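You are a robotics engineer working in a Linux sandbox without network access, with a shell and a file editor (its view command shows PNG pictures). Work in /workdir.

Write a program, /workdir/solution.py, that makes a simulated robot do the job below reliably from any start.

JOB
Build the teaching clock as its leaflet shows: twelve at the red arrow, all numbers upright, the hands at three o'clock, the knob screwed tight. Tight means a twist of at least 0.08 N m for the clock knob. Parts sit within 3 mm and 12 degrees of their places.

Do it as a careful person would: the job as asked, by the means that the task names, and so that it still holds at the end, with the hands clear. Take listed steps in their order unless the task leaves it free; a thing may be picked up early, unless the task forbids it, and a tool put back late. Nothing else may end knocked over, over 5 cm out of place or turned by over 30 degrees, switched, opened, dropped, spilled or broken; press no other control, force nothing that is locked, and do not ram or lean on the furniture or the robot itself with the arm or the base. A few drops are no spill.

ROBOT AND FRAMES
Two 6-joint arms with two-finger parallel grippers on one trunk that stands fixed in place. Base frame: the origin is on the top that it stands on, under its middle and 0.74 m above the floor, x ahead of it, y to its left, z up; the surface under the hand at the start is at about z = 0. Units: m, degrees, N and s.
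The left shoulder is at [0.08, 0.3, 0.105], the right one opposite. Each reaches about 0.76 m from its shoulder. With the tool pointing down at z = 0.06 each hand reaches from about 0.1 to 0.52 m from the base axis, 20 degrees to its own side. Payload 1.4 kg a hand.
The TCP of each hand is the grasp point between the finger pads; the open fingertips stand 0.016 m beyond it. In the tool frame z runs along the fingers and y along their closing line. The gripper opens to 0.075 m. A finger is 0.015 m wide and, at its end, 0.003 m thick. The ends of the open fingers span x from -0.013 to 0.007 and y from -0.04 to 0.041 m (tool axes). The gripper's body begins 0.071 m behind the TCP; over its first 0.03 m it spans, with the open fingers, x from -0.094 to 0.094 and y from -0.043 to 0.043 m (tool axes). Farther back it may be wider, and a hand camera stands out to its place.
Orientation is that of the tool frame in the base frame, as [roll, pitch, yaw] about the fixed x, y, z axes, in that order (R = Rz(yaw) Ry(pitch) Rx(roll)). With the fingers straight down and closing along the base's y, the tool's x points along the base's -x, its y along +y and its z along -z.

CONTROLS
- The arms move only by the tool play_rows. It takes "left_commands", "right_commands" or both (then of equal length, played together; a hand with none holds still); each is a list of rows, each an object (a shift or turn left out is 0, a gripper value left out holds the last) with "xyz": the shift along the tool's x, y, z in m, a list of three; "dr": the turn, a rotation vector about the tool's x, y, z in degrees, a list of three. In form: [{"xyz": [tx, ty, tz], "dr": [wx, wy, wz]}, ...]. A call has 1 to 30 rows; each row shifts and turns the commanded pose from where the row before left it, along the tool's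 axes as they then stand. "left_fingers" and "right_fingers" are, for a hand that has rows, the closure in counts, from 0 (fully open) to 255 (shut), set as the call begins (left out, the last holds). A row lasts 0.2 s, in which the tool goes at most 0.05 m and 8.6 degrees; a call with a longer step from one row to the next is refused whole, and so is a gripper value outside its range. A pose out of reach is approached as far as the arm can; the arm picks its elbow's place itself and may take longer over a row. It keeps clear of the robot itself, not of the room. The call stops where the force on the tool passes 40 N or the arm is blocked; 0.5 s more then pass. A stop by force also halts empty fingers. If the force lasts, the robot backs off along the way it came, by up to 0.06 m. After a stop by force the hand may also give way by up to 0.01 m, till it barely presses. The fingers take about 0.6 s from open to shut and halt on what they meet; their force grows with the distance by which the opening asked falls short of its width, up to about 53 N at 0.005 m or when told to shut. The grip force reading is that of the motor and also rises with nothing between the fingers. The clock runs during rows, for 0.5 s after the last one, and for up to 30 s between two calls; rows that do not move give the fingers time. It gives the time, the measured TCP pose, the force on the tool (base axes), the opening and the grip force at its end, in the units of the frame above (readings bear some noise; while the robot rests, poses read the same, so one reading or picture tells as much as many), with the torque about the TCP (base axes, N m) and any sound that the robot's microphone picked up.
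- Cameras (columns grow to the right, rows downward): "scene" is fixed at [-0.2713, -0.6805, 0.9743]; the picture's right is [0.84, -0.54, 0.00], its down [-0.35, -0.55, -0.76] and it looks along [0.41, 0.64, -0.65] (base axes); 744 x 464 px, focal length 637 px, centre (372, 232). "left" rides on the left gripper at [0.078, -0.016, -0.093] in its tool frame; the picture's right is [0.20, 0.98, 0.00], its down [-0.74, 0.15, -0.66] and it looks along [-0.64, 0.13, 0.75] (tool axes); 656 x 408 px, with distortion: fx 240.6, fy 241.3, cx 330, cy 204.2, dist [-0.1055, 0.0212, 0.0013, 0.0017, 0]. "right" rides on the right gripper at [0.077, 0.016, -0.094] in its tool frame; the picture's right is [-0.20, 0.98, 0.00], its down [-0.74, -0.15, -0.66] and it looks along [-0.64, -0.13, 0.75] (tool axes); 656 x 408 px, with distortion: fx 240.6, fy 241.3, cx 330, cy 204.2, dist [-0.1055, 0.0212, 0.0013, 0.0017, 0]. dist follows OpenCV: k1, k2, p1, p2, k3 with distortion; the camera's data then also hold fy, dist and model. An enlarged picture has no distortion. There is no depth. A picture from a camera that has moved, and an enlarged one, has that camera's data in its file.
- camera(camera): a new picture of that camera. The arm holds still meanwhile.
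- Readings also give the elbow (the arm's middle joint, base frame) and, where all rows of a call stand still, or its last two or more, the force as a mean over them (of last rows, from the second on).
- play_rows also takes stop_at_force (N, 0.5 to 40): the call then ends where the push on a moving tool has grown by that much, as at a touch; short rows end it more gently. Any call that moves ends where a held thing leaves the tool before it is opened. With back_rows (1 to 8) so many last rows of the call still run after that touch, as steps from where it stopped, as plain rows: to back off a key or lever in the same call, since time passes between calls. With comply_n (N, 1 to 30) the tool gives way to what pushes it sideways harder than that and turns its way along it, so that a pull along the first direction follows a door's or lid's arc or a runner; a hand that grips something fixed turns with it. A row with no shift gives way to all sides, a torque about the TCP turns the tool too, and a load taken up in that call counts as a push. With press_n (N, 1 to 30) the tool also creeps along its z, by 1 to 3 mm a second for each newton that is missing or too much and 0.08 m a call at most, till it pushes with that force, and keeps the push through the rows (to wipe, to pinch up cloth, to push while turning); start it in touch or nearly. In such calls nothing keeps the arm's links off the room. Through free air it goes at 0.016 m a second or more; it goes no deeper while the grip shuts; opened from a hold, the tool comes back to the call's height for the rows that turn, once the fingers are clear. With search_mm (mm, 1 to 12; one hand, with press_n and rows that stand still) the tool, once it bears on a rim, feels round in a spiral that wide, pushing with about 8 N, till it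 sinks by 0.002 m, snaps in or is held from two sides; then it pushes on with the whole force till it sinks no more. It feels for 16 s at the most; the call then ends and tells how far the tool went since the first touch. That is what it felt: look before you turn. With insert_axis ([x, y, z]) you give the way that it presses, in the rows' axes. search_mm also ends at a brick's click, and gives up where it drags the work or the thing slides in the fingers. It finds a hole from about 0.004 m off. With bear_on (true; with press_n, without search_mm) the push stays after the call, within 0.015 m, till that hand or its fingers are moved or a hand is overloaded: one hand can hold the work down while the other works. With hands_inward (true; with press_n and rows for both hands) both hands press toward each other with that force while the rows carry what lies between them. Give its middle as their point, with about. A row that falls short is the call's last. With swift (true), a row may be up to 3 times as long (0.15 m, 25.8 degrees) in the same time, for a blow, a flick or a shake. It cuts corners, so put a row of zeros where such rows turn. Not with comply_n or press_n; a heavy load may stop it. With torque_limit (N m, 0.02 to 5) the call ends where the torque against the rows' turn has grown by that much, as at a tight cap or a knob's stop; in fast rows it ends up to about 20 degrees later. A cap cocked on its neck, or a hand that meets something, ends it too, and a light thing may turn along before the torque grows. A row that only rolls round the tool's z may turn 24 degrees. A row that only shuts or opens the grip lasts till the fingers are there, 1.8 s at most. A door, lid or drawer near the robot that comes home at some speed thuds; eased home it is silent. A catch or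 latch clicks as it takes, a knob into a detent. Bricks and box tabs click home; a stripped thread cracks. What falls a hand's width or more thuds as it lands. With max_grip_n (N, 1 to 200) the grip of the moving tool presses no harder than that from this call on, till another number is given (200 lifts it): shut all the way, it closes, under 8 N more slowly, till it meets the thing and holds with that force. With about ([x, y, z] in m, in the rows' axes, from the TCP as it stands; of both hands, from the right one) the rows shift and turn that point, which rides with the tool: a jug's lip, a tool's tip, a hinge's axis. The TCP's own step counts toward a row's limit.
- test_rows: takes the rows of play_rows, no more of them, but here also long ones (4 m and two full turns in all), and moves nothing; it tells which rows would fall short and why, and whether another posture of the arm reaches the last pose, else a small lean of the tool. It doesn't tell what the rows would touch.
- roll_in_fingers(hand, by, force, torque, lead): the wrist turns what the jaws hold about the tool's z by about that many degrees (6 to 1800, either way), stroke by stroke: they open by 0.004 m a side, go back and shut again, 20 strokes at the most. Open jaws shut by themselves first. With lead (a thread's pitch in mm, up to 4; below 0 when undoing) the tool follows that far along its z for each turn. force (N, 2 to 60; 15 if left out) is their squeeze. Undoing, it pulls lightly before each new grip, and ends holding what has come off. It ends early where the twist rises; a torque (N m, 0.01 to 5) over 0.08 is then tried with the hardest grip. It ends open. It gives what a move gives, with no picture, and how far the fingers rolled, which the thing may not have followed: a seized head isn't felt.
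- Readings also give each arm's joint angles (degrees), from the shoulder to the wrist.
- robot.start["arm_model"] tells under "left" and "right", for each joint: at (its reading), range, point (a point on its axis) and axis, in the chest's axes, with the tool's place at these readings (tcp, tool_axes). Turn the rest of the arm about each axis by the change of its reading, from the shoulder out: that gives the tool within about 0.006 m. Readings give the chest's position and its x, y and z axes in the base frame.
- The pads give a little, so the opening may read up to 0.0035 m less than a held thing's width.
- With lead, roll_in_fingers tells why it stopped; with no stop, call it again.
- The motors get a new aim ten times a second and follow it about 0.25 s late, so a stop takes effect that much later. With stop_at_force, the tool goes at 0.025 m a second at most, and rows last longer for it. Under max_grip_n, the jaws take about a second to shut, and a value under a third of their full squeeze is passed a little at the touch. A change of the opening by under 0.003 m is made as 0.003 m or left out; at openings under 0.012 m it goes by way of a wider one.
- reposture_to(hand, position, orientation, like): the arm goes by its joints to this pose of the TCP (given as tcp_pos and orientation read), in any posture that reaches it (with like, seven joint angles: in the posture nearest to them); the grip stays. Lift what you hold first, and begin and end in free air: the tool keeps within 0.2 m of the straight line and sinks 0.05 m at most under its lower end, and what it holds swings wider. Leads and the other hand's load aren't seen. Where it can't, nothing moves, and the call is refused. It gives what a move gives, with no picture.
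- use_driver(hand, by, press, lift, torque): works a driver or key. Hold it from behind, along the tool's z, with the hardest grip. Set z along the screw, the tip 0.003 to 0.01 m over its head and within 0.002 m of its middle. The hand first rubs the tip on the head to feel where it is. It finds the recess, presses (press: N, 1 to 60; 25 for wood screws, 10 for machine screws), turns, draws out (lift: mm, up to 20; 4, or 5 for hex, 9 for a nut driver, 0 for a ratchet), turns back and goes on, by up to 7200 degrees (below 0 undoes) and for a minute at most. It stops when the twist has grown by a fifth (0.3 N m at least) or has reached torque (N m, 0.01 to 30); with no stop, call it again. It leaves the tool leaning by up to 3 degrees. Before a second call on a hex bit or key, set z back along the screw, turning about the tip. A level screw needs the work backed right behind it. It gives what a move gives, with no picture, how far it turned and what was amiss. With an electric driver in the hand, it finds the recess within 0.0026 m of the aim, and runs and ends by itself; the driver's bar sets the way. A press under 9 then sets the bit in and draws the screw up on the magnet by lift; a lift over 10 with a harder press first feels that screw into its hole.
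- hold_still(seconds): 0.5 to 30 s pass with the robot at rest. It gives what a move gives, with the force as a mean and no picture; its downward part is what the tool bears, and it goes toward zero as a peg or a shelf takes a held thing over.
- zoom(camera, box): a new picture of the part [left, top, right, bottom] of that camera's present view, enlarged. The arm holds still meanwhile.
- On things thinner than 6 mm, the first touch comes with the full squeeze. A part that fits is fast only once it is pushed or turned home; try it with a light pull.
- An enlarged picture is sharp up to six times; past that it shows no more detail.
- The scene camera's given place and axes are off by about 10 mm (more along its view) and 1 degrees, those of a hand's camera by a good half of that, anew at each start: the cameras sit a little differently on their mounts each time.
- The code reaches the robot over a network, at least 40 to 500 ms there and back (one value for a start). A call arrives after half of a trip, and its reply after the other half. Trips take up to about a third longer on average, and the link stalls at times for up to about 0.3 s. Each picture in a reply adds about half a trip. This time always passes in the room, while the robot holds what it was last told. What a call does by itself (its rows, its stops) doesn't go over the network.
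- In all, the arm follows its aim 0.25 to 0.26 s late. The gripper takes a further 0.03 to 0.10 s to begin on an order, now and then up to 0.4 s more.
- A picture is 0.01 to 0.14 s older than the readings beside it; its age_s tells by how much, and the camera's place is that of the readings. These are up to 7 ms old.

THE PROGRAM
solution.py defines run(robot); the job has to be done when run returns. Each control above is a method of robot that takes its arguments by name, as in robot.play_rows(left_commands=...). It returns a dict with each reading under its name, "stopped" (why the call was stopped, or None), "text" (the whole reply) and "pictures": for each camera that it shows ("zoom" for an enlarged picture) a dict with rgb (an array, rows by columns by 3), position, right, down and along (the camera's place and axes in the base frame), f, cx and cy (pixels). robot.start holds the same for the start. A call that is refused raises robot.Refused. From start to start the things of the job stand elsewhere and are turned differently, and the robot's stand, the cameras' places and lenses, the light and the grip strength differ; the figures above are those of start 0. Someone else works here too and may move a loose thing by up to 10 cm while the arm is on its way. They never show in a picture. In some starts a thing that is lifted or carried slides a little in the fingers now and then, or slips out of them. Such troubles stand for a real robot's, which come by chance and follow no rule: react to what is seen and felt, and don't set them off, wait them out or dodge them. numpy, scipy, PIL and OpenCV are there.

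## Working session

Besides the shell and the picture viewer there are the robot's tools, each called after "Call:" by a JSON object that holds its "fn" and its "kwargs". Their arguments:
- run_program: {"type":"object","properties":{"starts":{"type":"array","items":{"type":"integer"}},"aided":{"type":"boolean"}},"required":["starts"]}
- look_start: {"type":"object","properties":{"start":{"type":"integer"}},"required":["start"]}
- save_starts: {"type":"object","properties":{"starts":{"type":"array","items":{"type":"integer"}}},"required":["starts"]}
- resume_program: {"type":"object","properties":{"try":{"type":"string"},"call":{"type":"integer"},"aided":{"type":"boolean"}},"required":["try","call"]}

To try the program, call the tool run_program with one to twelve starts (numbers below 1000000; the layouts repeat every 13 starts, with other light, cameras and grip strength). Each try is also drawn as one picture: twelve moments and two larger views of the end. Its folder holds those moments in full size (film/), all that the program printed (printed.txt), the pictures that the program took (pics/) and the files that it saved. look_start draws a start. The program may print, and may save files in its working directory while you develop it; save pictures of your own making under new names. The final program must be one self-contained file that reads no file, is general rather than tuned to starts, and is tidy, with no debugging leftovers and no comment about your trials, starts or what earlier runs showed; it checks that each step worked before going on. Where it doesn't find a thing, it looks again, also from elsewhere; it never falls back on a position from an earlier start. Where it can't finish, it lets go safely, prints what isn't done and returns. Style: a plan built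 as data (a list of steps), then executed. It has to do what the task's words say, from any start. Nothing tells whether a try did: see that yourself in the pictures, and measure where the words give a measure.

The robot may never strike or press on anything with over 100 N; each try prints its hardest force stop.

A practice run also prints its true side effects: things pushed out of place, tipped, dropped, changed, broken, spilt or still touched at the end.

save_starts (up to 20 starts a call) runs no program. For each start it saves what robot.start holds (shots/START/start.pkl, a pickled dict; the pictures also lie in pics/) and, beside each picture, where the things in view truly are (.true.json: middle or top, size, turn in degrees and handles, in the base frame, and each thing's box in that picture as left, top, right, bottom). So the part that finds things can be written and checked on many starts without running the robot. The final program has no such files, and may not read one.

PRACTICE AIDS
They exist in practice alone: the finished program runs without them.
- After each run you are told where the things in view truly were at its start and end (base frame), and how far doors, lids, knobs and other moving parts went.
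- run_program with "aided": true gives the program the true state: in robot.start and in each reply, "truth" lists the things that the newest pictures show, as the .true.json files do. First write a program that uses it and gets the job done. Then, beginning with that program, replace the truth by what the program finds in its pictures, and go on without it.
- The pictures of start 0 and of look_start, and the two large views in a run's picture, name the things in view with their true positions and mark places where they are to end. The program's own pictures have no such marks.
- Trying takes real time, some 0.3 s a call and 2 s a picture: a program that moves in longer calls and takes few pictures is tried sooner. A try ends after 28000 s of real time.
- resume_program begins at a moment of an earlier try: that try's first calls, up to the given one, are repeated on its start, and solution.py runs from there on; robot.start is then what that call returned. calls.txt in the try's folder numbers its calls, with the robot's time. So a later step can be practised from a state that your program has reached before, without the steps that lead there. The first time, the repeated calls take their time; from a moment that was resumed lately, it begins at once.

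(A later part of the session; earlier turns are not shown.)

```bash
cd /workdir; cat src/80_job.py src/85_skills.py
```

```text
# ---------------------------------------------------------------------------
# The work place: what is known of it, and moving about in it
# ---------------------------------------------------------------------------

def cube(centre, half):
    return centre + prism(box(half, half), -half / 2, half / 2)


class Workshop:
    def __init__(self, robot):
        self.robot = robot
        self.random = np.random.default_rng(0)
        self.calibration = Calibration()
        self.hands = [Hand(robot, side, self.calibration) for side in SIDES]
        self.scene = SceneCamera(robot, self.calibration)
        arms = [part for hand in self.hands for part in hand.body(hand.q)[:2]]
        self.room = Room(np.vstack([*arms, MAST_BALLS, lift(self.scene.eye[:3, 3], 0.05)]))
        self.board_known = False
        self.loose = {}  # the poses of the parts that lie about
        self.last_seen = {}  # where parts got lost
        self.strangers = []  # colours and places of small things that were not recognised
        self.seated = []
        self.shunned = []  # postures in which something went wrong

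    @property
    def board(self):
        return self.calibration.board

    def other(self, hand):
        return self.hands[hand is self.hands[0]]

    def places(self):
        return {**self.loose, **{shape: self.board @ shape.seat for shape in self.seated}}

    def lose(self, shape, point):
        self.last_seen[shape] = np.array(point[:2])
        self.loose.pop(shape, None)
        if shape in self.seated:
            self.seated.remove(shape)

    def solids(self, without=()):
        found = board_solids(self.board) if self.board_known else []
        found += [standing_solid(apply(T, piece)) for shape, T in self.places().items() if shape not in without
                  for piece in shape.pieces]
        return found + [standing_solid(point + prism(ellipse(0.018, 0.018, 8), -0.012, 0.013))
                        for colour, point in self.strangers if colour != "grey"]

    def space(self, hand, opening=None, without=(), carrying=True):
        load = placed(hand.load[1], load_balls(hand.load[0])) if hand.load and carrying else None
        return Space(hand, self.other(hand), self.room, self.solids(without), opening, load)

    def travel(self, hand, q, opening=None, onward=None):
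        """Takes the arm to the posture q; the way on from there to the posture onward has to be open too."""
        space = self.space(hand, max(hand.opening, opening or 0))
        corners = space.path(hand.q, q, self.random)
        ends = np.array([q] if onward is None else [q, onward])
        if corners is not None and space.gaps(ends)[:, 1].min() < 0.03 and not hand.accepts([*corners, *ends[1:]]):
            corners = None
        stopped = "no free way" if corners is None else hand.follow(corners, opening=opening)
        for _ in range(2):
            if not stopped and norm(hand.pose[:3, 3] - hand.real(q)[:3, 3]) > 0.01:
                stopped = "something holds it back" if _ else hand.follow([hand.q, q])
        if stopped:
            self.shunned.append((hand.name, ends[-1]))
            raise Trouble(f"the {hand.name} arm does not get there: {stopped}")

    def park(self, hand):
        """Folds the arm up, turned away from the other one if there is room."""
        if hand.parked:
            return
        q = RAD * np.array([(turret, *folded, 90, 0) for turret in (-60, -45, -30, -15, 0, 15)
                            for folded in ((-12, 105, 75), (-22, 90, 80), (-22, 70, 80))])
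        gap = np.minimum(self.space(hand).gaps(q)[:, :2], 0.045).min(1)
        best = q[np.argmax(gap - 0.0008 * np.arange(len(q)) - 0.01 * shun_cost(hand, q, self.shunned))]
        if abs(hand.q - best).max() > 5 * RAD:
            self.travel(hand, best)
        hand.parked = True

    def go(self, hand, q, opening=None, onward=None):
        """Travels, with the other arm out of the way."""
        self.park(self.other(hand))
        self.travel(hand, q, opening, onward)

    def cover(self, view):
        """Marks everything in the view that the robot covers as hidden."""
        view.hide_balls(MAST_BALLS)
        for hand in self.hands:
            arm, grip, tool = hand.body(hand.q)
            view.hide_balls(np.vstack([arm, foot_balls(hand.name)]))
            if hand is view.camera:
                for piece in finger_pieces(hand.opening):
                    view.hide(apply(tool, piece))
                view.hide_balls(grip[:len(HAND_BALLS) - 4])
            else:
                view.hide_balls(grip)
        view.hidden = cv2.dilate(view.hidden, np.ones((5, 5), np.uint8))
        return view

    def snap(self, camera, points=None):
        return self.cover(camera.snap(points))

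    def look(self, camera):
        """A whole picture, which also adds to the map of the room."""
        view = self.snap(camera)
        self.room.take(view)
        return view

    def without(self, view, shapes):
        """The view with these parts, where they are thought to be, marked as hidden too."""
        masked = copy.copy(view)
        masked.hidden, masked.slope_maps = view.hidden.copy(), {}
        places = self.places()
        places.update({hand.load[0]: hand.pose @ hand.load[1] for hand in self.hands if hand.load})
        for shape in shapes:
            for piece in shape.pieces if shape in places else []:
                masked.hide(apply(places[shape], piece + 0.001 * unit(piece - piece.mean(0))))
        return masked

    def random_postures(self, hand, turret, count):
        """Postures in which the hand is off the table and points downward, with the poses of its camera."""
        low, high = (turret - 0.9, -0.6, 0.6, 0.0, 0.8, -1.9), (turret + 0.9, 1.3, 2.5, 1.47, 2.35, 1.9)
        q = self.random.uniform(low, high, (count, 6))
        tool = hand.real(q)
        keep = usable(q) & (tool[:, 2, 2] < -0.5) & (tool[:, 2, 3] > 0.1)
        return q[keep], tool[keep] @ inv(hand.grip)

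    def best_free(self, hand, q, cost):
        """Those of the cheaper postures that are free, the best first, with their costs."""
        cost = cost + shun_cost(hand, q, self.shunned)
        order = np.argsort(cost)[:600]
        order = order[self.space(hand, FULL_OPENING).is_free(q[order], 1.2)] if len(order) else order
        return q[order], cost[order]

    def viewpoints(self, hand, points, distance):
        """Free postures from which the hand's camera sees the points from about that far."""
        middle = points.mean(0)
        q, eye = self.random_postures(hand, hand.turret_toward(middle), 16000)
        local = np.einsum("nij,pj->npi", inv(eye), lift(points, 1.0))[..., :3]
        ray = middle - eye[:, :3, 3]
        centre = local.mean(1)
        cost = 3 * abs(np.log(norm(ray) / distance)) + 6 * (1 + unit(ray)[:, 2]) \
            + 4 * np.maximum(centre[:, 1] / norm(centre) + 0.2, 0) + 3 * (1 - hand.in_sight(local, 0.03).mean(1))
        shown = hand.in_sight(centre, 0.1)
        return self.best_free(hand, q[shown], cost[shown])

    def watch(self, points, distance):
        """Brings the better placed hand to where it sees the points, and gives that hand."""
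        options = [(cost[0] + hand.parked, hand, q[0]) for hand in self.hands
                   for q, cost in [self.viewpoints(hand, points, distance)] if len(q) and hand.calibrated]
        if not options:
            raise Trouble("no hand can look there")
        _, hand, q = min(options, key=lambda option: option[0])
        self.go(hand, q, None if hand.load else FULL_OPENING)
        return hand

    def scout(self, wanted):
        """Brings a hand to where it overlooks most of the wanted ground, and gives that hand."""
        cells = self.random.choice(wanted.size, 150, p=wanted.ravel() / wanted.sum())
        points = lift(MAP.reshape(-1, 2)[cells], 0.0)
        options = []
        for hand in self.hands:
            q, eye = self.random_postures(hand, hand.turret_toward(points[0]), 4000)
            ray = points - eye[:, None, :3, 3]
            local = ray @ eye[:, :3, :3]
            shown = hand.in_sight(local, 0.08) & (local[..., 1] < -0.12 * local[..., 2]) & (norm(ray) < 0.6)
            q, cost = self.best_free(hand, q, -(shown * np.clip(-unit(ray)[..., 2] - 0.35, 0, 0.4)).mean(1))
            options += [(cost[0] * (0.8 if hand.parked else 1), hand, q[0])] if len(q) else []
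        if not options:
            raise Trouble("no hand can look round")
        _, hand, q = min(options, key=lambda option: option[0])
        self.go(hand, q, None if hand.load else FULL_OPENING)
        return hand

    def lookouts(self, wanted, count):
        """Pictures of the wanted ground: by a hand that is out already, from afar, then by scouting."""
        cameras = [hand for hand in self.hands if not hand.parked] + [self.scene]
        for number in range(count):
            if number < len(cameras):
                camera = cameras[number]
                for hand in self.hands if camera is self.scene else []:
                    self.park(hand)
            else:
                camera = self.scout(wanted * np.where(self.room.table, 1, np.where(self.room.seen, 0.02, 0.4)))
            view = self.look(camera)
            yield view
            local = apply(inv(view.pose), lift(MAP, 0.0))
            shown = view.visible(view.pixels(local)) & (local[..., 2] > 0.03) & (norm(local) < view.f / 300)
            wanted = wanted * np.where(shown, 0.25 if camera is self.scene else 0.08, 1)


# ---------------------------------------------------------------------------
# Handling the parts
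# ---------------------------------------------------------------------------

HARDEST_GRIP = 200
RELAY_COST, AWKWARD = 2.2, 8.0
PUSH_LENGTH = 0.045


class Handler(Surveyor):
    def grip_costs(self, hand, shape, T, grips, play):
        """How awkward each grip is on the part at T, with the fingers that much wider than the part."""
        poses = T[..., None, :, :] @ np.array([grip.pose for grip in grips])
        widths = np.round([grip.width for grip in grips], 3)
        cost = np.zeros(poses.shape[:-2]) + [grip.cost for grip in grips]
        for width in set(widths):
            space = self.space(hand, width + play, [shape], carrying=False)
            cost[..., widths == width] += posture_cost(space, poses[..., widths == width, :, :], self.shunned)
        return cost

    def seat_costs(self, hand, shape, grips):
        cost = self.grip_costs(hand, shape, self.board @ shape.seat, grips, RELEASE_PLAY)
        return np.resize(cost.reshape(-1, len(LEANS)).min(0), len(cost)) if shape is KNOB else cost

    def fetch(self, shape):
        """Takes the part in a grip with which it can be seated, and gives the hand."""
        relayed = inspected = False
        for _ in range(12):
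            self.search([shape], 7)
            if shape not in self.loose:
                raise Trouble(f"the {shape.name} is not found")
            T = levelled(self.loose[shape])
            grips = grips_of(shape, T)
            choices = [(hand, grip) for hand in self.hands for grip in grips]
            take = seat = np.full(max(len(choices), 1), np.inf)
            if grips:
                take = np.concatenate([self.grip_costs(hand, shape, T, grips, GRIP_PLAY) for hand in self.hands])
            if grips and is_upright(T):
                seat = np.concatenate([self.seat_costs(hand, shape, grips) for hand in self.hands])
            if take.min() + len(self.shunned) > AWKWARD:
                if not inspected:
                    inspected = True
                    self.inspect(shape)
                    continue
                if self.push(shape):
                    continue
            if np.isinf(take.min()):
                raise Trouble(f"the {shape.name} is out of reach")
            if (take + seat).min() < take.min() + seat.min() + (20 if relayed else RELAY_COST):
                hand, grip = choices[(take + seat).argmin()]
                if self.pick(hand, shape, grip):
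                    return hand
            else:
                tilts = np.array([best_leans(inv(grip.pose))[1][0] for _, grip in choices])
                hand, grip = choices[(take + 12 * tilts).argmin()]
                if self.pick(hand, shape, grip):
                    self.put_down(hand)
                    relayed = True
        raise Trouble(f"the {shape.name} can't be taken")

    def inspect(self, shape):
        """Looks at a part and at what is round it from near by."""
        points = cube(apply(self.loose[shape], shape.middle), shape.radius + 0.04)
        hand = self.watch(points, 0.2)
        self.look(hand)
        self.see_part(self.snap(hand, points), shape)

    def sight_part(self, hand, shape, margin):
        """Looks at a loose part from over it; tells whether it lies about as was thought."""
        before = self.loose[shape]
        view = self.snap(hand, cube(apply(before, shape.middle), shape.radius + margin))
        if not self.see_part(view, shape):
            return False
        if margin > 0.02:
            self.identify(view, [colour for colour in BLOCK_COLOURS[:6] if colour != shape.colour], enlarge=False)
        if shape is KNOB:
            self.loose[shape] = flat(*self.loose[shape][:2, 3], yaw_of(before), self.loose[shape][2, 3])
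        change = step_of(inv(before) @ self.loose[shape])
        return norm(change[:2]) < 0.025 and norm(change[3:]) < 20 * RAD

    def pick(self, hand, shape, grip):
        """Takes the part up; tells whether it was there to be taken in that way."""
        def goal():
            return levelled(self.loose[shape]) @ grip.pose

        top = apply(self.loose[shape], shape.corners)[:, 2].max()
        hover = shifted(goal(), dz=max(HOVER, top + 0.02 - goal()[2, 3] + FINGER_END))
        self.go(hand, hand.solve(hover), min(grip.width + 0.03, FULL_OPENING), hand.solve(goal()))
        hand.wait(4)
        if not self.sight_part(hand, shape, 0.035):
            return False
        if not np.isfinite(self.grip_costs(hand, shape, levelled(self.loose[shape]), [grip], GRIP_PLAY)[0]):
            return False
        self.shunned.append((hand.name, hand.solve(goal())))
        hand.reach(shifted(goal(), dz=top + 0.008 - goal()[2, 3] + FINGER_END), 0.003, opening=grip.width + GRIP_PLAY)
        if not self.sight_part(hand, shape, 0.01):
            hand.rise(0.015)
            return False
        hand.reach(goal(), 0.002, pace=0.2)
        hand.wait(4, opening=0.0, max_grip_n=HARDEST_GRIP)
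        if abs(hand.opening - grip.width + 0.001) > 0.004:
            raise Trouble(f"the fingers missed the {shape.name}")
        self.shunned.pop()
        lifted = shifted(goal(), dz=HOVER)
        held = inv(hand.pose) @ self.loose.pop(shape)
        hand.load = shape, shifted(held, dy=-apply(held, shape.middle * (shape in BLOCKS))[1])
        self.see_load(self.snap(hand, cube(apply(hand.pose @ held, shape.middle), shape.radius + 0.008)), hand, fresh=True)
< truncated lines 300-361 >
...s, lengths = lift(heading(np.arange(24) * 15 * RAD), 0.0), np.arange(31) * 0.01
        shifts = lengths[:, None, None] * directions
        places = (apply(T, shape.middle) + shifts)[..., :2]
        room = self.elbow_room(shape, places)
        good = (np.minimum.accumulate(room) > np.minimum(room[0], 0.005) - 0.003) & self.room.inland[cell_of(places)]
        good &= ((np.arange(len(lengths)) % 4 == 0) & (lengths > 0))[:, None]
        grips = grips_of(shape, T)
        grips = grips[::5 if len(grips) > 100 else 1]
        cost = np.full(good.shape, np.inf)
        if good.any() and grips:
            take = [self.grip_costs(hand, shape, frame(p=shifts[good]) @ T, grips, GRIP_PLAY) for hand in self.hands]
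            cost[good] = np.min(take, (0, 2)) + 25 * norm(shifts[good])
        return [(direction, least) for direction, least in zip(directions, cost.min(0)) if np.isfinite(least)]

    def behind(self, shape, direction, aside):
        """Where the fingers' end goes down to push the part in that direction, so far along its length."""
        T = self.loose[shape]
        pieces = [apply(T, piece) for piece in shape.pieces]
        line = apply(T, shape.middle + (0, aside, 0)) - np.arange(0.08, 0, -0.001)[:, None] * direction
        line[:, 2] = max(np.vstack(pieces)[:, 2].max() - 0.012, T[2, 3] * is_upright(T) + 0.003)
        return line[np.argmax(solid_gaps(lift(line, 0.01), [standing_solid(piece) for piece in pieces]) < 0)]

    def pushes(self, shape):
        """Ways to push the part toward a better place: cost, hand, its pose, the direction, and where to."""
        middle = apply(self.loose[shape], shape.middle)
        slides = self.slides(shape)
        for hand in self.hands:
            space = self.space(hand, 0.0, [shape])
            attitudes = pushing_poses(self.random, -SIDES[hand.name] * hand.turret_toward(middle), 6000)
            for direction, slide_cost in slides:
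                for aside in (0.0, 0.5 * shape.radius)[:1 + (shape in POINTERS)]:
                    poses = frame(p=self.behind(shape, direction, aside)) @ attitudes
                    poses = poses[usable(hand.solve(flat(0, 0, 0, HOVER) @ poses))][:120]
                    ends = np.array([poses, frame(p=PUSH_LENGTH * direction) @ poses])
                    cost = posture_cost(space, ends, self.shunned).sum(0) + 3 * (1 + poses[:, 2, 2]) + 150 * aside
                    if np.isfinite(cost).any():
                        yield slide_cost + cost.min(), hand, poses[cost.argmin()], direction, aside

    def push(self, shape):
        """Pushes the part a little way over the table with the shut fingers; tells whether it could be tried."""
        options = list(self.pushes(shape))
        if not options:
            return False
        _, hand, pose, direction, aside = min(options, key=lambda option: option[0])
        planned = self.behind(shape, direction, aside)
        hand.wait(3, opening=0.0)
        self.go(hand, hand.solve(shifted(pose, dz=HOVER)), onward=hand.solve(pose))
        self.shunned.append((hand.name, hand.solve(pose)))
        for height, margin in ((0.02, 0.035), (0.0, 0.02)):
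            self.sight_part(hand, shape, margin)
            moved = self.behind(shape, direction, aside) - planned if shape in self.loose else np.ones(3)
            if norm(moved) > 0.025:
                hand.rise(HOVER - height)
                return True
            hand.glide([shifted(pose, *moved + (0, 0, height))], 0.08)
        hand.glide([shifted(pose, *moved + PUSH_LENGTH * direction)], 0.1)
        hand.rise(HOVER)
        self.loose[shape] = shifted(self.loose[shape], *(PUSH_LENGTH - 0.007) * direction)
        self.shunned.clear()
        self.sight_part(hand, shape, 0.05)
        return True

    def recover(self):
        """Leaves both hands empty and up off the table."""
        for hand in self.hands:
            if hand.load:
                hand.wait(2)
                if hand.opening < 0.006:
                    self.lose(hand.load[0], hand.pose[:3, 3])
                    hand.load = None
            if hand.pose[2, 3] < FINGER_END + POST_TOP:
                if hand.load:
                    hand.rise(HOVER)
                else:
                    self.let_go(hand)
            if hand.load:
                self.put_down(hand)


# ---------------------------------------------------------------------------
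# Building the clock
# ---------------------------------------------------------------------------

THREAD_PITCH, THREAD_LENGTH = 0.001, 0.003
KNOB_OPENING, LONGEST_STROKE = 0.036, 160 * RAD


class Builder(Handler):
    def sight_seat(self, hand, sunk=0.0):
        """Looks at the held part and the board; gives the part's pose in the board's frame."""
        for _ in range(2):
            shape, held = hand.load
            view = self.snap(hand, cube((hand.pose @ held)[:3, 3], 0.065))
            if not self.see_load(view, hand, sunk) and (hand.opening < 0.006 or not sunk):
                raise Trouble(f"the {shape.name} is not seen in the fingers")
            fit = self.see_board(view) or self.see_board(self.look(hand))
            if fit:
                return inv(fit.pose) @ hand.grip @ hand.load[1]
        return None

    def carried_to(self, hand, now, aim):
        """The tool's pose that takes the held part from now to aim, both in the board's frame."""
        return self.board @ aim @ inv(now) @ inv(self.board) @ hand.pose

    def turned_seat(self, hand):
        """The held part's seat in the board's frame, the knob's turned to suit the arm."""
        shape, held = hand.load
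        seats = np.array([shape.seat])
        if shape is KNOB:
            seats = np.array([shape.seat @ flat(0, 0, yaw, THREAD_LENGTH) for yaw in np.arange(24) * 15 * RAD])
        poses = self.board @ seats @ inv(held)
        cost = posture_cost(self.space(hand, hand.opening + 0.002, carrying=False), flat(0, 0, 0, 0.002) @ poses)
        if np.isinf(cost.min()):
            raise Trouble(f"the {shape.name} can't be seated as it is held")
        return seats[(cost + abs(np.nan_to_num(hand.solve(poses)[:, 5]))).argmin()]

    def align(self, hand, mouth):
        """Brings the held part to just over the mouth of its seat, by eye; gives the seat and the tool's pose."""
        now = None
        for _ in range(8):
            seat = self.turned_seat(hand)
            aim = shifted(seat, dz=mouth + 0.005 - seat[2, 3])
            miss = step_of(inv(aim) @ (inv(self.board) @ hand.pose @ hand.load[1] if now is None else now))
            if norm(miss[:2]) > 0.012 or norm(miss[3:]) > 35 * RAD:
                over = self.board @ shifted(seat, dz=max(mouth + 0.015, POST_TOP + 0.009) - seat[2, 3])
                self.go(hand, hand.solve(over @ inv(hand.load[1])), onward=hand.solve(self.board @ aim @ inv(hand.load[1])))
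            elif now is not None:
                if norm(miss[:2]) < 0.0025 and abs(miss[2]) < 0.003 and norm(miss[3:]) < 2 * RAD:
                    return seat, self.carried_to(hand, now, aim)
                hand.reach(self.carried_to(hand, now, aim), 0.003, pace=0.2)
            now = self.sight_seat(hand)
            if now is None:
                self.find_board()
        raise Trouble(f"the {hand.load[0].name} does not come over its place")

    def insert(self, hand):
        """Lowers the held part into its seat, feeling round for the way in if it meets a rim."""
        shape = hand.load[0]
        mouth = BOARD_TOP if shape in BLOCKS else POST_TOP

        def has_sunk():
            self.calibration.loosen_board(0.002, RAD)
            now = self.sight_seat(hand, mouth - seat[2, 3] + 0.001 if shape in BLOCKS else 1e-4)
            if now is None:
                raise Trouble("the board is not seen")
            miss = step_of(inv(seat) @ now)
            if shape in BLOCKS:
                return norm(miss[:2]) < 0.003 and miss[2] < 0.003 and norm(miss[3:]) < 7 * RAD
            return norm(miss[:2]) < 0.006 and miss[2] < 0.003

        for attempt in range(3):
            seat, goal = self.align(hand, mouth)
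            hand.glide([shifted(goal, dz=-0.002), shifted(goal, dz=seat[2, 3] - mouth - 0.0065)], 0.06, stop_at_force=18)
            for _ in range(2 if attempt or shape not in BLOCKS else 0):
                if has_sunk():
                    return
                hand.press(8, search_mm=5)
            if has_sunk():
                return
            hand.reach(goal, 0.003, pace=0.15)
        raise Trouble(f"the {shape.name} does not go into its place")

    def seat(self, shape):
        if shape in self.seated:
            return
        hand = self.fetch(shape)
        self.insert(hand)
        self.let_go(hand)
        self.seated.append(shape)
        self.check([shape], hand)

    def check(self, shapes=None, hand=None):
        """Makes sure that the parts sit in their places; those that don't count as loose again."""
        found = self.sight_seated(list(self.seated) if shapes is None else shapes, hand)
        astray = [shape for shape, offset in found.items() if not is_home(shape, offset)]
        for shape in astray:
            self.lose(shape, (self.board @ shape.seat)[:3, 3])
        if astray:
            raise Trouble("out of place: " + ", ".join(shape.name for shape in astray))
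        return found

    def orbit(self, hand, start, angle, pace, drop=0.0, **options):
        """Turns the tool, from start in the board's frame, about the post; tells why it stopped, if it did."""
        shares = np.linspace(0, 1, int(abs(angle) / (3 * RAD)) + 2)
        q = hand.solve(np.array([self.board @ flat(0, 0, share * angle, -share * drop) @ start for share in shares]))
        if not (joint_margin(q) > 0).all():
            raise Trouble(f"the {hand.name} arm has no room to turn")
        return hand.play(rows_through(np.concatenate([[hand.aim], forward(hand.name, q)]), pace), **options)

    def plan_strokes(self):
        """The hand, its grip on the knob, and the first and last yaw of the longest clockwise stroke."""
        yaws = -np.arange(144) * 5 * RAD
        options = []
        for hand in self.hands:
            space = self.space(hand, KNOB_OPENING, [KNOB])
            for lean in LEANS:
                poses = np.array([self.board @ KNOB.seat @ flat(0, 0, yaw) @ knob_grip(lean) for yaw in yaws[:72]])
                q, cost = hand.solve(poses), np.tile(posture_cost(space, poses, self.shunned), 2)
                smooth = np.tile(abs(q - np.roll(q, 1, 0)).max(1) < 0.4, 2) & (cost < 3.5)
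                for first in np.flatnonzero(cost[:72] < 3.5):
                    count = np.argmin(np.append(smooth[first + 1:][:round(LONGEST_STROKE / (5 * RAD))], False))
                    merit = count - 4 * cost[first:first + count + 1].mean() - abs(lean) / (2 * RAD) - hand.parked
                    options += [(merit, hand, knob_grip(lean), yaws[first], yaws[first + count])] * int(count >= 6)
        if not options:
            raise Trouble("no hand can turn the knob")
        return max(options, key=lambda option: option[0])[1:]

    def tighten(self):
        """Screws the knob down, stroke by stroke, until it resists three times running and is at its seat."""
        def pose(yaw):
            return KNOB.seat @ flat(0, 0, yaw, THREAD_LENGTH / 2) @ grip

        self.seat(KNOB)
        hand, grip, first, last = self.plan_strokes()
        start = self.board @ pose(first)
        self.go(hand, hand.solve(shifted(start, dz=0.025)), KNOB_OPENING + 0.01, hand.solve(start))
        yaw, total, stalls, firm = first, 0.0, 0, False
        while total < 4 * np.pi * THREAD_LENGTH / THREAD_PITCH and stalls < 3:
            self.calibration.loosen_board(0.001, RAD)
            self.sight_board(hand, cube(apply(self.board, (0, 0, 0.04)), 0.06))
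            hand.reach(self.board @ pose(yaw), 0.002, pace=0.2, opening=KNOB_OPENING)
            hand.wait(6, opening=0.0, max_grip_n=20 if firm else 15)
            if hand.opening < KNOB.radius:
                raise Trouble("the knob is not between the fingers")
            stroke = max(last - yaw, -45 * RAD) if firm else last - yaw
            firm = bool(self.orbit(hand, pose(yaw), stroke, 0.25 if firm else 0.7, -stroke / (2 * np.pi) * THREAD_PITCH,
                                   torque_limit=0.15 if firm else 0.1))
            turned = -stroke - wrap(yaw_of(inv(self.board) @ hand.pose @ inv(grip)) - yaw - stroke)
            yaw, total = yaw - turned, total + abs(turned)
            stalls = stalls + 1 if firm and turned < 15 * RAD else 0
            hand.wait(3, opening=KNOB_OPENING)
            if stalls < 3 and yaw - last < min(40 * RAD, first - last - 5 * RAD):
                self.orbit(hand, pose(yaw), first - yaw, 1.0)
                yaw = first
        hand.rise(HOVER)
        if self.check([KNOB], hand)[KNOB][2, 3] > THREAD_LENGTH / 2:
            raise Trouble("the knob does not come down")

    def turn_pointer(self, shape, angle):
        """Takes the blade loosely between the fingers and turns it about the post by that angle."""
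        point = np.array([0, 0.7 * shape.length])
        lowest = 0.003 if shape is HOUR_HAND else 0.001
        grips = [Grip(grip_at(point, yaw, lean, lowest), 0.015, (lean / (22 * RAD)) ** 2)
                 for yaw in (np.pi / 2, -np.pi / 2) for lean in LEANS]
        now = shape.seat @ flat(0, 0, -angle)
        cost = [sum(self.grip_costs(hand, shape, self.board @ T, grips, play) for T in (now, shape.seat) for play in (0, 0.014))
                for hand in self.hands]
        side, k = np.unravel_index(np.argmin(cost), np.shape(cost))
        if np.isinf(cost[side][k]):
            raise Trouble(f"no hand can turn the {shape.name}")
        hand, start = self.hands[side], now @ grips[k].pose
        self.go(hand, hand.solve(shifted(self.board @ start, dz=HOVER)), 0.029, hand.solve(self.board @ start))
        self.sight_board(hand, cube(apply(self.board, (0, 0, 0.04)), 0.07))
        hand.reach(self.board @ start, 0.002, pace=0.2)
        hand.wait(3, opening=0.015)
        self.orbit(hand, start, angle, 0.1)
        hand.wait(3, opening=0.029)
        hand.rise(HOVER)
        self.calibration.loosen_board(0.002, 3 * RAD)

    def set_pointers(self):
        """Turns the hands to three o'clock where the knob has dragged them along."""
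        for _ in range(4):
            found = self.sight_seated(POINTERS)
            if not all(is_home(shape, found[shape]) for shape in POINTERS):
                raise Trouble("the clock's hands are not seen on the post")
            shape = max(POINTERS, key=lambda pointer: abs(yaw_of(found[pointer])))
            if abs(yaw_of(found[shape])) < 6 * RAD:
                return
            self.turn_pointer(shape, -yaw_of(found[shape]))
            self.tighten()
        raise Trouble("the clock's hands do not stay at three o'clock")

    def withdraw(self):
        for hand in self.hands:
            self.park(hand)
```

```bash
cd /workdir; cat src/60_hand.py src/90_plan.py
```

```text
# ---------------------------------------------------------------------------
# One arm with its gripper and camera
# ---------------------------------------------------------------------------

ROW_SHIFT, ROW_TURN, MAX_ROWS = 0.04, 7.5 * RAD, 30
JOINT_MARGIN = 3 * RAD
MIN_BEND = 22 * RAD
GIVE = np.array([0.004, 0.004, 0.0009])  # how far a newton moves the fingers, along the tool's axes
TRAIL_GAIN = 0.2  # the share of the arm's trailing that the next move makes up for


class Trouble(Exception):
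    """A step did not go as planned."""


def usable(q):
    return (joint_margin(q) > JOINT_MARGIN) & (q[..., 2] > MIN_BEND)


def between(a, b, count):
    return a + (b - a) * np.linspace(0, 1, count + 1)[:, None]


def joint_path(corners, pitch=RAD):
    legs = [between(a, b, int(abs(b - a).max() / pitch) + 1)[1:] for a, b in zip(corners, corners[1:])]
    return np.vstack([corners[0]] + legs)


def straight(start, end, count=24):
    """Poses along the straight line between two poses."""
    share = np.linspace(0, 1, count + 1)[:, None]
    turned = Rotation.from_rotvec(share * rotvec(end[:3, :3] @ start[:3, :3].T)).as_matrix()
    return frame(turned @ start[:3, :3], between(start[:3, 3], end[:3, 3], count))


def rows_between(poses):
    return [{"xyz": step[:3].tolist(), "dr": (step[3:] / RAD).tolist()}
            for step in step_of(inv(poses[:-1]) @ poses[1:])]


def rows_through(poses, pace):
    """Rows that lead along the poses, each at most pace times the longest allowed."""
    steps = step_of(inv(poses[:-1]) @ poses[1:])
    effort = np.maximum(norm(steps[:, :3]) / ROW_SHIFT, norm(steps[:, 3:]) / ROW_TURN) / pace
    spent = np.concatenate([[0], np.cumsum(effort + 1e-9)])
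    marks = np.interp(np.linspace(0, spent[-1], int(spent[-1]) + 2), spent, np.arange(len(poses)))
    index = np.minimum(marks.astype(int), len(steps) - 1)
    return rows_between(poses[index] @ nudge(steps[index] * (marks - index)[:, None]))


class Camera:
    """Takes enlarged pictures of given places and keeps their colours true."""

    def __init__(self, robot, name, calibration):
        self.robot, self.name, self.calibration = robot, name, calibration
        self.lens = robot.start["pictures"][name]
        self.balance = np.ones(3)
        self.calibrated = False

    def raw_pixels(self, local):
        x = local[..., :2] / np.maximum(local[..., 2:], 0.01)
        k1, k2 = self.lens.get("dist", (0, 0))[:2]
        r2 = np.minimum((x ** 2).sum(-1, keepdims=True), 4)
        return self.lens["f"] * x * (1 + k1 * r2 + k2 * r2 ** 2) + (self.lens["cx"], self.lens["cy"])

    def in_sight(self, local, border=0.0):
        size = np.array(self.lens["rgb"].shape[1::-1])
        return (abs(self.raw_pixels(local) / size - 0.5) < 0.5 - border).all(-1) & (local[..., 2] > 0.03)

    def snap(self, points=None):
        size = np.array(self.lens["rgb"].shape[1::-1])
        middle, share = size / 2, 1.0
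        if points is not None:
            uv = np.clip(self.raw_pixels(apply(inv(self.eye), points)), 0, size)
            middle, share = (uv.min(0) + uv.max(0)) / 2, np.clip((np.ptp(uv, axis=0) / size).max(), 1 / 6, 1)
        half = share * size / 2
        middle = np.clip(middle, half, size - half)
        reply = self.robot.zoom(camera=self.name, box=[int(round(v)) for v in (*(middle - half), *(middle + half))])
        view = View(reply["pictures"]["zoom"], self.balance)
        view.camera = self
        self.place(view)
        return view


class SceneCamera(Camera):
    def __init__(self, robot, calibration):
        super().__init__(robot, "scene", calibration)
        self.given = View(self.lens).given
        self.grip = np.eye(4)

    @property
    def doubt(self):
        """By what angle its rays may be off."""
        return 0.005 if self.calibrated else 0.018

    @property
    def eye(self):
        return self.given @ nudge(self.calibration.errors("scene"))

    def anchor_pose(self, view, state=None):
        return self.given @ nudge(self.calibration.errors("scene", state))

    def place(self, view):
        view.pose = self.eye


class Hand(Camera):
    def __init__(self, robot, side, calibration):
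        super().__init__(robot, side, calibration)
        self.read(robot.start)
        self.aim = self.reading
        self.mount = inv(self.reading) @ View(self.lens).given
        self.grip = inv(self.mount)
        self.fingers_known = False
        self.parked = False
        self.load = None

    def read(self, reply):
        self.reply = reply
        angles = Rotation.from_euler("xyz", reply[f"{self.name}_orientation"], degrees=True)
        self.reading = frame(angles.as_matrix(), reply[f"{self.name}_tcp_pos"])
        self.q = inverse(self.name, self.reading)
        if np.isnan(self.q).any():
            self.q = np.delete(reply[f"{self.name}_joint angles"], 2) * RAD
        self.opening = reply[f"{self.name}_grip_width"]
        self.force = np.array(reply[f"{self.name}_ft_force"])

    def real(self, q):
        return true_tool(self.name, q, self.calibration.errors(self.name))

    def solve(self, T):
        return readings_for(self.name, T, self.calibration.errors(self.name))

    def turret_toward(self, point):
        x, y, _ = point - mount_of(self.name)
        return -SIDES[self.name] * np.arctan2(y, x)

    @property
    def pose(self):
        return self.real(self.q)

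    @property
    def doubt(self):
        return 0.015 if self.calibrated else 0.08

    @property
    def eye(self):
        return self.pose @ inv(self.grip)

    def anchor_pose(self, view, state=None):
        return true_tool(self.name, view.q, self.calibration.errors(self.name, state))

    def place(self, view):
        if not hasattr(view, "q"):
            q = inverse(self.name, view.given @ inv(self.mount))
            view.q = self.q = self.q if np.isnan(q).any() else q
            view.opening = self.opening
        view.pose = self.real(view.q) @ inv(self.grip)

    def snap(self, points=None):
        """Takes the picture again as long as the arm has not come to rest."""
        for _ in range(4):
            before = self.pose
            view = super().snap(points)
            if norm((self.pose - before)[:3, 3]) < 0.002:
                break
        return view

    def body(self, q, opening=None):
        """Balls of the arm's links, and of the gripper, at readings q."""
        errors = self.calibration.errors(self.name)
        frames = [foot_error(self.name, errors) @ T for T in links(self.name, bent(q, errors))]
        arm = np.concatenate([placed(T, local) for T, local in zip(frames, LINK_BALLS)], -2)
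        tool = frames[-1] @ nudge(errors[15:])
        return arm, placed(tool, hand_balls(self.opening if opening is None else opening)), tool

    def play(self, rows, opening=None, **options):
        """Plays the rows and tells why they were cut short, if they were."""
        self.parked = False
        if opening is not None:
            options[f"{self.name}_fingers"] = int(round(255 * (1 - np.clip(opening / FULL_OPENING, 0, 1))))
        for first in range(0, len(rows), MAX_ROWS):
            part = rows[first:first + MAX_ROWS]
            self.read(self.robot.play_rows(**{f"{self.name}_commands": part}, **options))
            if self.reply["stopped"] or "out of reach" in self.reply["text"]:
                self.aim = self.reading
                return self.reply["stopped"] or "out of reach"
            for row in part:
                self.aim = self.aim @ nudge(np.concatenate([row["xyz"], np.multiply(row["dr"], RAD)]))
        self.aim = self.aim @ nudge(TRAIL_GAIN * step_of(inv(self.aim) @ self.reading))
        return None

    def wait(self, count, **options):
        return self.play([{"xyz": [0, 0, 0], "dr": [0, 0, 0]}] * count, **options)

    def press(self, force, **options):
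        """Creeps straight down until the tool pushes with that force, and eases off again."""
        start, attitude = self.pose, self.aim[:3, :3]
        up = start[2, :3]
        if not self.wait(2, press_n=force, insert_axis=(-up).tolist(), **options):
            if not self.play(rows_between(straight(start, shifted(start, dz=force * GIVE @ up ** 2), 3))):
                self.aim = frame(attitude, self.reading[:3, 3])

    def poses_along(self, corners):
        poses = forward(self.name, joint_path(corners))
        poses[0] = self.aim
        return poses

    def accepts(self, corners):
        """Whether the robot itself finds nothing against the joint lines through the corners."""
        poses = self.poses_along(corners)
        rows = rows_between(poses[np.linspace(0, len(poses) - 1, MAX_ROWS + 1).astype(int)])
        return "fall short" not in self.robot.test_rows(**{f"{self.name}_commands": rows})["text"]

    def follow(self, corners, pace=1.0, **options):
        """Goes by joint lines through the corners."""
        return self.play(rows_through(self.poses_along(corners), pace), **options)

    def glide(self, poses, pace, **options):
        """Moves in straight lines through these true poses."""
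        marks = [self.aim]
        for T in poses:
            q = self.solve(T)
            marks.append(forward(self.name, q) if joint_margin(q) > 0 else self.reading @ inv(self.pose) @ T)
        rows = [row for a, b in zip(marks, marks[1:]) for row in rows_through(straight(a, b), pace)]
        return self.play(rows, **options)

    def rise(self, height, **options):
        return self.glide([shifted(self.pose, dz=height)], 0.4, **options)

    def reach(self, T, tolerance, pace=0.4, **options):
        """Moves straight to T until the readings show the tool there."""
        for _ in range(3):
            stopped = self.glide([T], pace, **options)
            if stopped:
                raise Trouble(f"the {self.name} arm was stopped: {stopped}")
            miss = step_of(inv(self.pose) @ T)
            if norm(miss[:3]) < tolerance and norm(miss[3:]) < 15 * tolerance:
                return
        if norm(miss[:3]) > tolerance + 0.004:
            raise Trouble(f"the {self.name} hand does not get to its goal")


# ---------------------------------------------------------------------------
# The plan
# ---------------------------------------------------------------------------

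class Step(NamedTuple):
    title: str
    action: Callable
    arguments: tuple = ()
    needs: tuple = ()  # titles of steps that must have worked
    tries: int = 3


def seating(shape, needs):
    return Step(f"put the {shape.name} in its place", Builder.seat, (shape,), needs, tries=5)


def make_plan(builder):
    wake = Step("lift the arms", Builder.wake)
    board = Step("find the board", Builder.find_board, needs=(wake.title,))
    ready = (board.title,)
    cameras = [Step(f"set the {hand.name} camera by the board", Builder.calibrate, (hand,), ready) for hand in builder.hands]
    parts = Step("look for the parts", Builder.search, (SHAPES, 6), ready)
    blocks = [seating(shape, ready) for shape in BLOCKS]
    check = Step("check the blocks", Builder.check, needs=ready)
    hour = seating(HOUR_HAND, ready)
    minute = seating(MINUTE_HAND, (hour.title,))
    knob = seating(KNOB, (minute.title,))
    tight = Step("screw the knob tight", Builder.tighten, needs=(knob.title,))
    time = Step("set the hands to three o'clock", Builder.set_pointers, needs=(tight.title,))
    clear = Step("take the hands clear", Builder.withdraw)
    return [wake, board, *cameras, parts, *blocks, check, *blocks, hour, minute, knob, tight, time, clear]


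def attempt(builder, step):
    """Tries a step as often as it allows; gives what went wrong last, or None."""
    builder.shunned.clear()
    for _ in range(step.tries):
        try:
            builder.recover()
            step.action(builder, *step.arguments)
            return None
        except (Trouble, builder.robot.Refused, np.linalg.LinAlgError) as error:
            trouble = str(error)
    return trouble


def run(robot):
    builder = Builder(robot)
    troubles = {}
    for step in make_plan(builder):
        blocked = [title for title in step.needs if troubles[title]]
        troubles[step.title] = f"could not {blocked[0]}" if blocked else attempt(builder, step)
    for title, trouble in troubles.items():
        if trouble:
            print(f"Not done: {title} ({trouble})")
```

```bash
cd /workdir; sed -n 105,172p src/85_skills.py; cat src/82_survey.py
```

```text
        self.shunned.pop()
        lifted = shifted(goal(), dz=HOVER)
        held = inv(hand.pose) @ self.loose.pop(shape)
        hand.load = shape, shifted(held, dy=-apply(held, shape.middle * (shape in BLOCKS))[1])
        self.see_load(self.snap(hand, cube(apply(hand.pose @ held, shape.middle), shape.radius + 0.008)), hand, fresh=True)
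        hand.reach(lifted, 0.005)
        return True

    def elbow_room(self, shape, points):
        """How far the part would be from everything else, with its middle at these points of the table."""
        spheres = lift(lift(points, 0.0), shape.radius)
        sides = [solid[1:][np.arange(FACES + 1) % FACES] for solid in self.solids([shape])]
        return np.min([solid_gaps(spheres, sides), self.room.gaps(spheres), gaps(spheres, FEET_BALLS)], 0)

    def free_spots(self, shape):
        """Places on the table, well within its edges, where there is room for the part and the fingers."""
        points = MAP[::3, ::3][(self.room.inland & (norm(MAP - self.board[:2, 3]) < 0.38))[::3, ::3]]
        return points[self.elbow_room(shape, points) > 0.025]

    def retake_costs(self, shape, poses):
        """How awkward it would be to take the part from these poses in one of the best grips for seating it."""
        grips = grips_of(shape)
        cost = np.full(len(poses), 30.0)
        for hand in self.hands:
            seat = self.seat_costs(hand, shape, grips)
            for k in np.argsort(seat)[:3]:
                space = self.space(hand, grips[k].width + GRIP_PLAY, carrying=False)
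                cost = np.minimum(cost, seat[k] + posture_cost(space, poses @ grips[k].pose))
        return cost

    def put_down(self, hand):
        """Sets the held part on the table, as upright as can be, where it is easy to take again."""
        shape, held = hand.load
        self.see_load(self.snap(hand, cube(apply(hand.pose @ held, shape.middle), shape.radius + 0.02)), hand)
        held = hand.load[1]
        spots = self.free_spots(shape)
        places = np.array([flat(*spot, yaw) for spot in spots for yaw in np.arange(12) * 30 * RAD]).reshape(-1, 4, 4)
        for lean in best_leans(held)[0]:
            rest = tool_pose(np.zeros(3), 0.0, lean) @ held
            rest = shifted(rest, *-apply(rest, shape.middle)[:2], -apply(rest, shape.corners)[:, 2].min())
            space = self.space(hand, hand.opening + GRIP_PLAY, carrying=False)
            cost = posture_cost(space, places @ rest @ inv(held), self.shunned) + 2 * norm(places[:, :2, 3] - hand.pose[:2, 3])
            best = np.argsort(cost)[:min(np.isfinite(cost).sum(), 400)]
            if len(best):
                break
        else:
            raise Trouble(f"there is no place to put the {shape.name} down")
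        cost = cost[best] + (self.retake_costs(shape, places[best] @ levelled(rest)) if is_upright(rest) else 0)
        place = places[best[cost.argmin()]] @ rest
        goal = shifted(place @ inv(held), dz=0.001)
        self.go(hand, hand.solve(shifted(goal, dz=HOVER)), onward=hand.solve(goal))
        hand.glide([goal], 0.15, stop_at_force=18)
        self.let_go(hand)
        if is_upright(place):
            self.note(shape, flat(*place[:2, 3], yaw_of(place)))
        else:
            self.lose(shape, place[:3, 3])

    def let_go(self, hand):
        hand.wait(3, opening=hand.opening + RELEASE_PLAY)
        hand.load = None
        hand.rise(HOVER)

    def slides(self, shape):
        """Directions in which the part can slide over free table to where it can be gripped, with their costs."""
        T = levelled(self.loose[shape])
        directions, lengths = lift(heading(np.arange(24) * 15 * RAD), 0.0), np.arange(31) * 0.01
        shifts = lengths[:, None, None] * directions


# ---------------------------------------------------------------------------
# Finding out where things are
# ---------------------------------------------------------------------------

def around(point, spread):
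    """Weights on the map that fall off with the distance from the point."""
    return np.exp(-(norm(MAP - point[:2]) / spread) ** 4) + 1e-6


def is_home(shape, offset):
    """Whether a part at that offset from its seat is in its pocket, or on the post."""
    if offset is None:
        return False
    miss = step_of(offset)
    if shape in BLOCKS:
        return norm(miss[:2]) < 0.0025 and miss[2] < 0.0025 and norm(miss[3:]) < 8 * RAD
    return norm(miss[:2]) < 0.004 and miss[2] < (0.007 if shape is KNOB else 0.003)


class Surveyor(Workshop):
    def wake(self):
        """Takes a first look from where the cameras are, then lifts the arms and folds them up."""
        if not self.room.views:
            views = {camera: [self.snap(camera)] for camera in [self.scene, *self.hands]}
            for hand in self.hands:
                stopped = hand.follow([hand.q, hand.q - (0, 30 * RAD, 0, 0, 0, 0)], 0.8)
                if stopped:
                    raise Trouble(f"the {hand.name} arm was stopped: {stopped}")
            table = self.room.table.copy()
            for camera, taken in views.items():
                taken.append(self.snap(camera))
                camera.balance = white_balance(taken, table)
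                for view in taken:
                    view.rgb *= camera.balance
                    self.room.take(view)
                if camera is self.scene:
                    table = ndimage.binary_erosion(self.room.table, iterations=2)
        for hand in self.hands:
            self.park(hand)

    def fit_board(self, view, guess, reach):
        reaches = [r for r in (0.025, 0.015, 0.01, 0.006, 0.004, 0.002, 0.001, 0.0007) if r <= reach]
        empty = [number for number, shape in enumerate(BLOCKS, 1) if shape not in self.seated]
        T = inv(view.pose) @ guess
        prior = near_pose(T, 0.01 + reach, 2 * RAD + 2 * reach)
        fit = fit_pose(self.without(view, SHAPES), board_model(empty), T, reaches, prior)
        return fit if fit and fit.support > 0.55 and fit.count > 40 else None

    def see_board(self, view, guesses=()):
        """Locates the board in the view and learns from it; gives its fit, or None."""
        fit = self.fit_board(view, self.board, 0.004) if self.board_known else None
        if not fit:
            guesses = [*guesses, *spot_board(view)] + [self.board] * self.board_known
            fits = [self.fit_board(view, guess, 0.025) for guess in guesses]
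            fits = [self.fit_board(view, view.pose @ rough.pose @ flat(0, 0, hours * np.pi / 6), 0.002)
                    for rough in fits if rough for hours in range(12)]
            fit = max(filter(None, fits), key=lambda found: found.support, default=None)
        if fit:
            camera = view.camera
            if not self.board_known:
                self.calibration.restart_board(view.pose @ fit.pose)
            if not self.calibration.take(lambda state: camera.anchor_pose(view, state), fit, camera.grip):
                return None
            self.board_known = True
            camera.place(view)
            self.room.clear(self.board[:3, 3], BOARD_RADIUS + 0.01)
        return fit

    def find_board(self):
        wanted = around(self.board[:3, 3], 0.2) if self.board_known else around(np.array([0.35, 0.1]), 0.45)
        for view in self.lookouts(wanted, 8):
            for guess in spot_board(view):
                if view.camera in self.hands and not self.learn_fingers(view.camera):
                    continue
                if self.see_board(self.snap(view.camera, cube(guess[:3, 3], 0.14)), [guess]):
                    return
        raise Trouble("the board is not found")

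    def learn_fingers(self, hand):
        """Finds out, once, where the fingers are in front of the hand's camera."""
        if not hand.fingers_known:
            view = hand.snap(apply(hand.pose, prism(box(0.03, 0.065), -0.03, 0.03)))
            fit = find_fingers(view, inv(hand.mount), hand.opening)
            if fit and fit.support > 0.68:
                hand.grip, hand.fingers_known = fit.pose, True
        return hand.fingers_known

    def calibrate(self, hand):
        """Looks at the board from several sides, to learn where the hand truly is."""
        visited, good = [], 0
        for distance in (0.3, 0.25, 0.2, 0.17, 0.2, 0.25, 0.3, 0.2):
            q, cost = self.viewpoints(hand, apply(self.board, lift(ellipse(0.09, 0.09, 8), BOARD_TOP)), distance)
            for earlier in visited:
                cost = cost + 2.5 * np.exp(-(norm((q - earlier) * (1, 1, 1, 1.5, 1.5, 0.6)) / 0.7) ** 2)
            if len(q):
                self.go(hand, q[cost.argmin()], FULL_OPENING)
                visited.append(hand.q)
                good += bool(self.learn_fingers(hand) and self.see_board(self.snap(hand, cube(self.board[:3, 3], 0.13))))
                if good >= 2 and not hand.calibrated:
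                    hand.calibrated = True
                    self.scene.calibrated = self.calibration.knows_scene()
                    self.room.redraw()
                if good in (1, 2, 3):
                    self.look(hand)
            if good == 5:
                break
        if not hand.calibrated:
            self.find_board()
            raise Trouble(f"the {hand.name} camera does not see the board")
        self.room.redraw()

    def level_at(self, point):
        return BOARD_TOP if norm(point[:2] - self.board[:2, 3]) < BOARD_RADIUS else 0.0

    def note(self, shape, T):
        """Notes a part's pose, and forgets what else was thought to be there."""
        point = apply(T, shape.middle)
        for other, pose in list(self.loose.items()):
            if other is not shape and norm(apply(pose, other.middle) - point) < 0.017:
                self.lose(other, point)
        self.strangers = [(colour, place) for colour, place in self.strangers if norm(place - point) > 0.025]
        self.loose[shape] = T
        self.room.clear(point, shape.radius + 0.025)

    def unexplained(self, view, bare, colours):
        """Patches of paint on the table or the board that belong to no part whose place is known."""
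        masked = self.without(view, self.seated + [hand.load[0] for hand in self.hands if hand.load])
        masked.hide(apply(self.board, lift(grown(ARROW, 0.002), DIAL_TOP)))
        for blob in find_blobs(masked, colours):
            known = [view.project(apply(T, shape.middle)) for shape, T in self.loose.items() if shape.colour == blob.colour]
            if any(norm(uv - blob.uv.mean(0)) < 0.018 * blob.scale for uv in known):
                continue
            ring = blob.uv.mean(0) + heading(np.arange(24) * 15 * RAD) * (0.5 * blob.length + 0.012) * blob.scale
            ring = ring[view.visible(ring)]
            if self.level_at(blob.middle) or (len(ring) > 5 and view.read(ring, bare).mean() > 0.3):
                yield blob

    def identify(self, view, colours, enlarge=True):
        """Recognises the parts in the view that are not accounted for."""
        bare = np.float32(bare_table(view))
        self.strangers = [(colour, place) for colour, place in self.strangers
                          if view.read(view.project(place + 0.006 * np.eye(3)), bare).min() < 1
                          or not view.visible(view.project(place)) or view.scale(place) < 0]
        for blob in list(self.unexplained(view, bare, colours)):
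            free = [shape for shape in SHAPES if shape.colour == blob.colour and shape not in self.seated
                    and not any(hand.load and hand.load[0] is shape for hand in self.hands)]
            if not free or norm(blob.middle - self.board[:3, 3]) > 0.65:
                continue
            close, patch = view, blob
            if enlarge and blob.shown > 0.6:
                close = self.snap(view.camera, cube(blob.middle, 0.02 + 0.6 * blob.length))
                patches = find_blobs(self.without(close, self.seated), [blob.colour])
                patch = min(patches, key=lambda other: norm(other.middle - blob.middle), default=None)
            if not patch:
                continue
            best = patch.shown > 0.6 and recognise(close, patch, free, self.level_at(blob.middle))
            if best and (best[0] > 1.65 or (best[1] not in self.loose and (patch.shown > 0.95 or not enlarge))):
                self.note(best[1], close.pose @ best[2].pose)
            elif all(norm(place - blob.middle) > 0.025 for _, place in self.strangers):
                self.strangers.append((blob.colour, blob.middle))

    def search(self, shapes, count):
        """Looks round, and more closely at strangers, until these parts are found or the lookouts are spent."""
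        def missing():
            return [shape for shape in shapes if shape not in self.loose and shape not in self.seated]

        wanted = 0.1 * around(self.board[:3, 3], 0.48)
        for shape in missing():
            wanted = wanted + (around(self.last_seen[shape], 0.13) if shape in self.last_seen else 0)
        lookouts, visited = self.lookouts(wanted, count), []
        for number in range(2 * count):
            if not missing():
                return
            leads = [place for colour, place in self.strangers if any(shape.colour == colour for shape in missing())
                     and all(norm(place - earlier) > 0.03 for earlier in visited)]
            if leads and (number >= 3 or len(shapes) == 1):
                visited.append(max(leads, key=lambda place: wanted[cell_of(place)]))
                view = self.look(self.watch(cube(visited[-1], 0.03), 0.22))
            else:
                view = next(lookouts, None)
            if view:
                self.identify(view, sorted({shape.colour for shape in SHAPES if shape not in self.loose}))

    def see_part(self, view, shape):
        """Locates a loose part in the view, near where it was; tells whether that worked."""
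        point = apply(self.loose[shape], shape.middle)
        others = self.without(view, [s for s in SHAPES if s is not shape and s.colour == shape.colour])
        fit = track(others, shape, self.loose[shape], 0.008)
        fit = fit and best_turn(others, shape, fit)
        if fit and fit.support > (0.6 if shape is KNOB else 0.8):
            self.note(shape, view.pose @ fit.pose)
        else:
            self.lose(shape, point)
            self.identify(view, [shape.colour], enlarge=False)
        return shape in self.loose

    def see_load(self, view, hand, sunk=0.0, fresh=False):
        """Locates the part between the fingers, whose lowest sunk metres may be hidden."""
        shape, held = hand.load
        others = self.without(view, [s for s in self.seated if s.colour == shape.colour and s in BLOCKS])
        fit = track_held(others if shape in POINTERS else view, shape, hand.grip, held, sunk, fresh)
        if fit:
            hand.load = shape, inv(hand.grip) @ fit.pose
        return fit

    def see_seated(self, view, shape, board):
        """The pose of a part in the frame of its seat, or None if it is not seen near there."""
        seat = board.pose @ shape.seat
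        model = upper_part(shape, BOARD_TOP - POCKET_FLOOR if shape in BLOCKS else 0)
        above = SHAPES[SHAPES.index(shape) + 1:] if shape in POINTERS else []
        others = self.without(view, [s for s in self.seated if s is not shape and (s.colour == shape.colour or s in above)])
        starts, tolerance = [seat], ((0.002, 0.002, 0.002), (2, 2, 10))
        if shape is KNOB:
            starts = [seat @ flat(0, 0, 0, dz) for dz in np.arange(0, 0.011, 0.001)]
            tolerance = ((0.0001, 0.0001, 0.004), 0.5)
        elif shape in POINTERS:
            starts = [seat @ frame(turn(2, spin) @ turn(0, droop)) for spin in np.arange(-40, 41, 2) * RAD
                      for droop in (0, -4 * RAD, -8 * RAD)]
            tolerance = (0.001, (3, 1, 5))
        elif shape.is_round:
            starts = [seat @ flat(0, 0, spin) for spin in np.arange(-36, 37, 6) * RAD]
        start = max(starts, key=lambda T: edge_scores(others, model, T, np.zeros((1, 3)))[0])
        prior = near_pose(start, tolerance[0], np.multiply(tolerance[1], RAD))
        fit = fit_pose(others, model, start, [0.002, 0.001, 0.0007], prior, 12)
        return inv(seat) @ fit.pose if fit and fit.support > (0.4 if shape is KNOB else 0.5) else None

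    def sight_board(self, hand, points):
        """A picture of the points by that hand, with the board's fit in it."""
        view = self.snap(hand, points)
        board = self.see_board(view)
        if not board:
            self.find_board()
            raise Trouble("the board was not seen where it had been")
        return view, board

    def sight_seated(self, shapes, hand=None):
        """How these parts sit, by that hand from where it is and, if need be, from elsewhere."""
        found = {}
        for distance in (None, 0.17, 0.22, 0.14):
            left = [shape for shape in shapes if not is_home(shape, found.get(shape))]
            if left and (distance or hand):
                points = np.vstack([cube((self.board @ shape.seat)[:3, 3], shape.radius + 0.035) for shape in left])
                view, board = self.sight_board(self.watch(points, distance) if distance else hand, points)
                found.update({shape: self.see_seated(view, shape, board) for shape in left})
        return found
```

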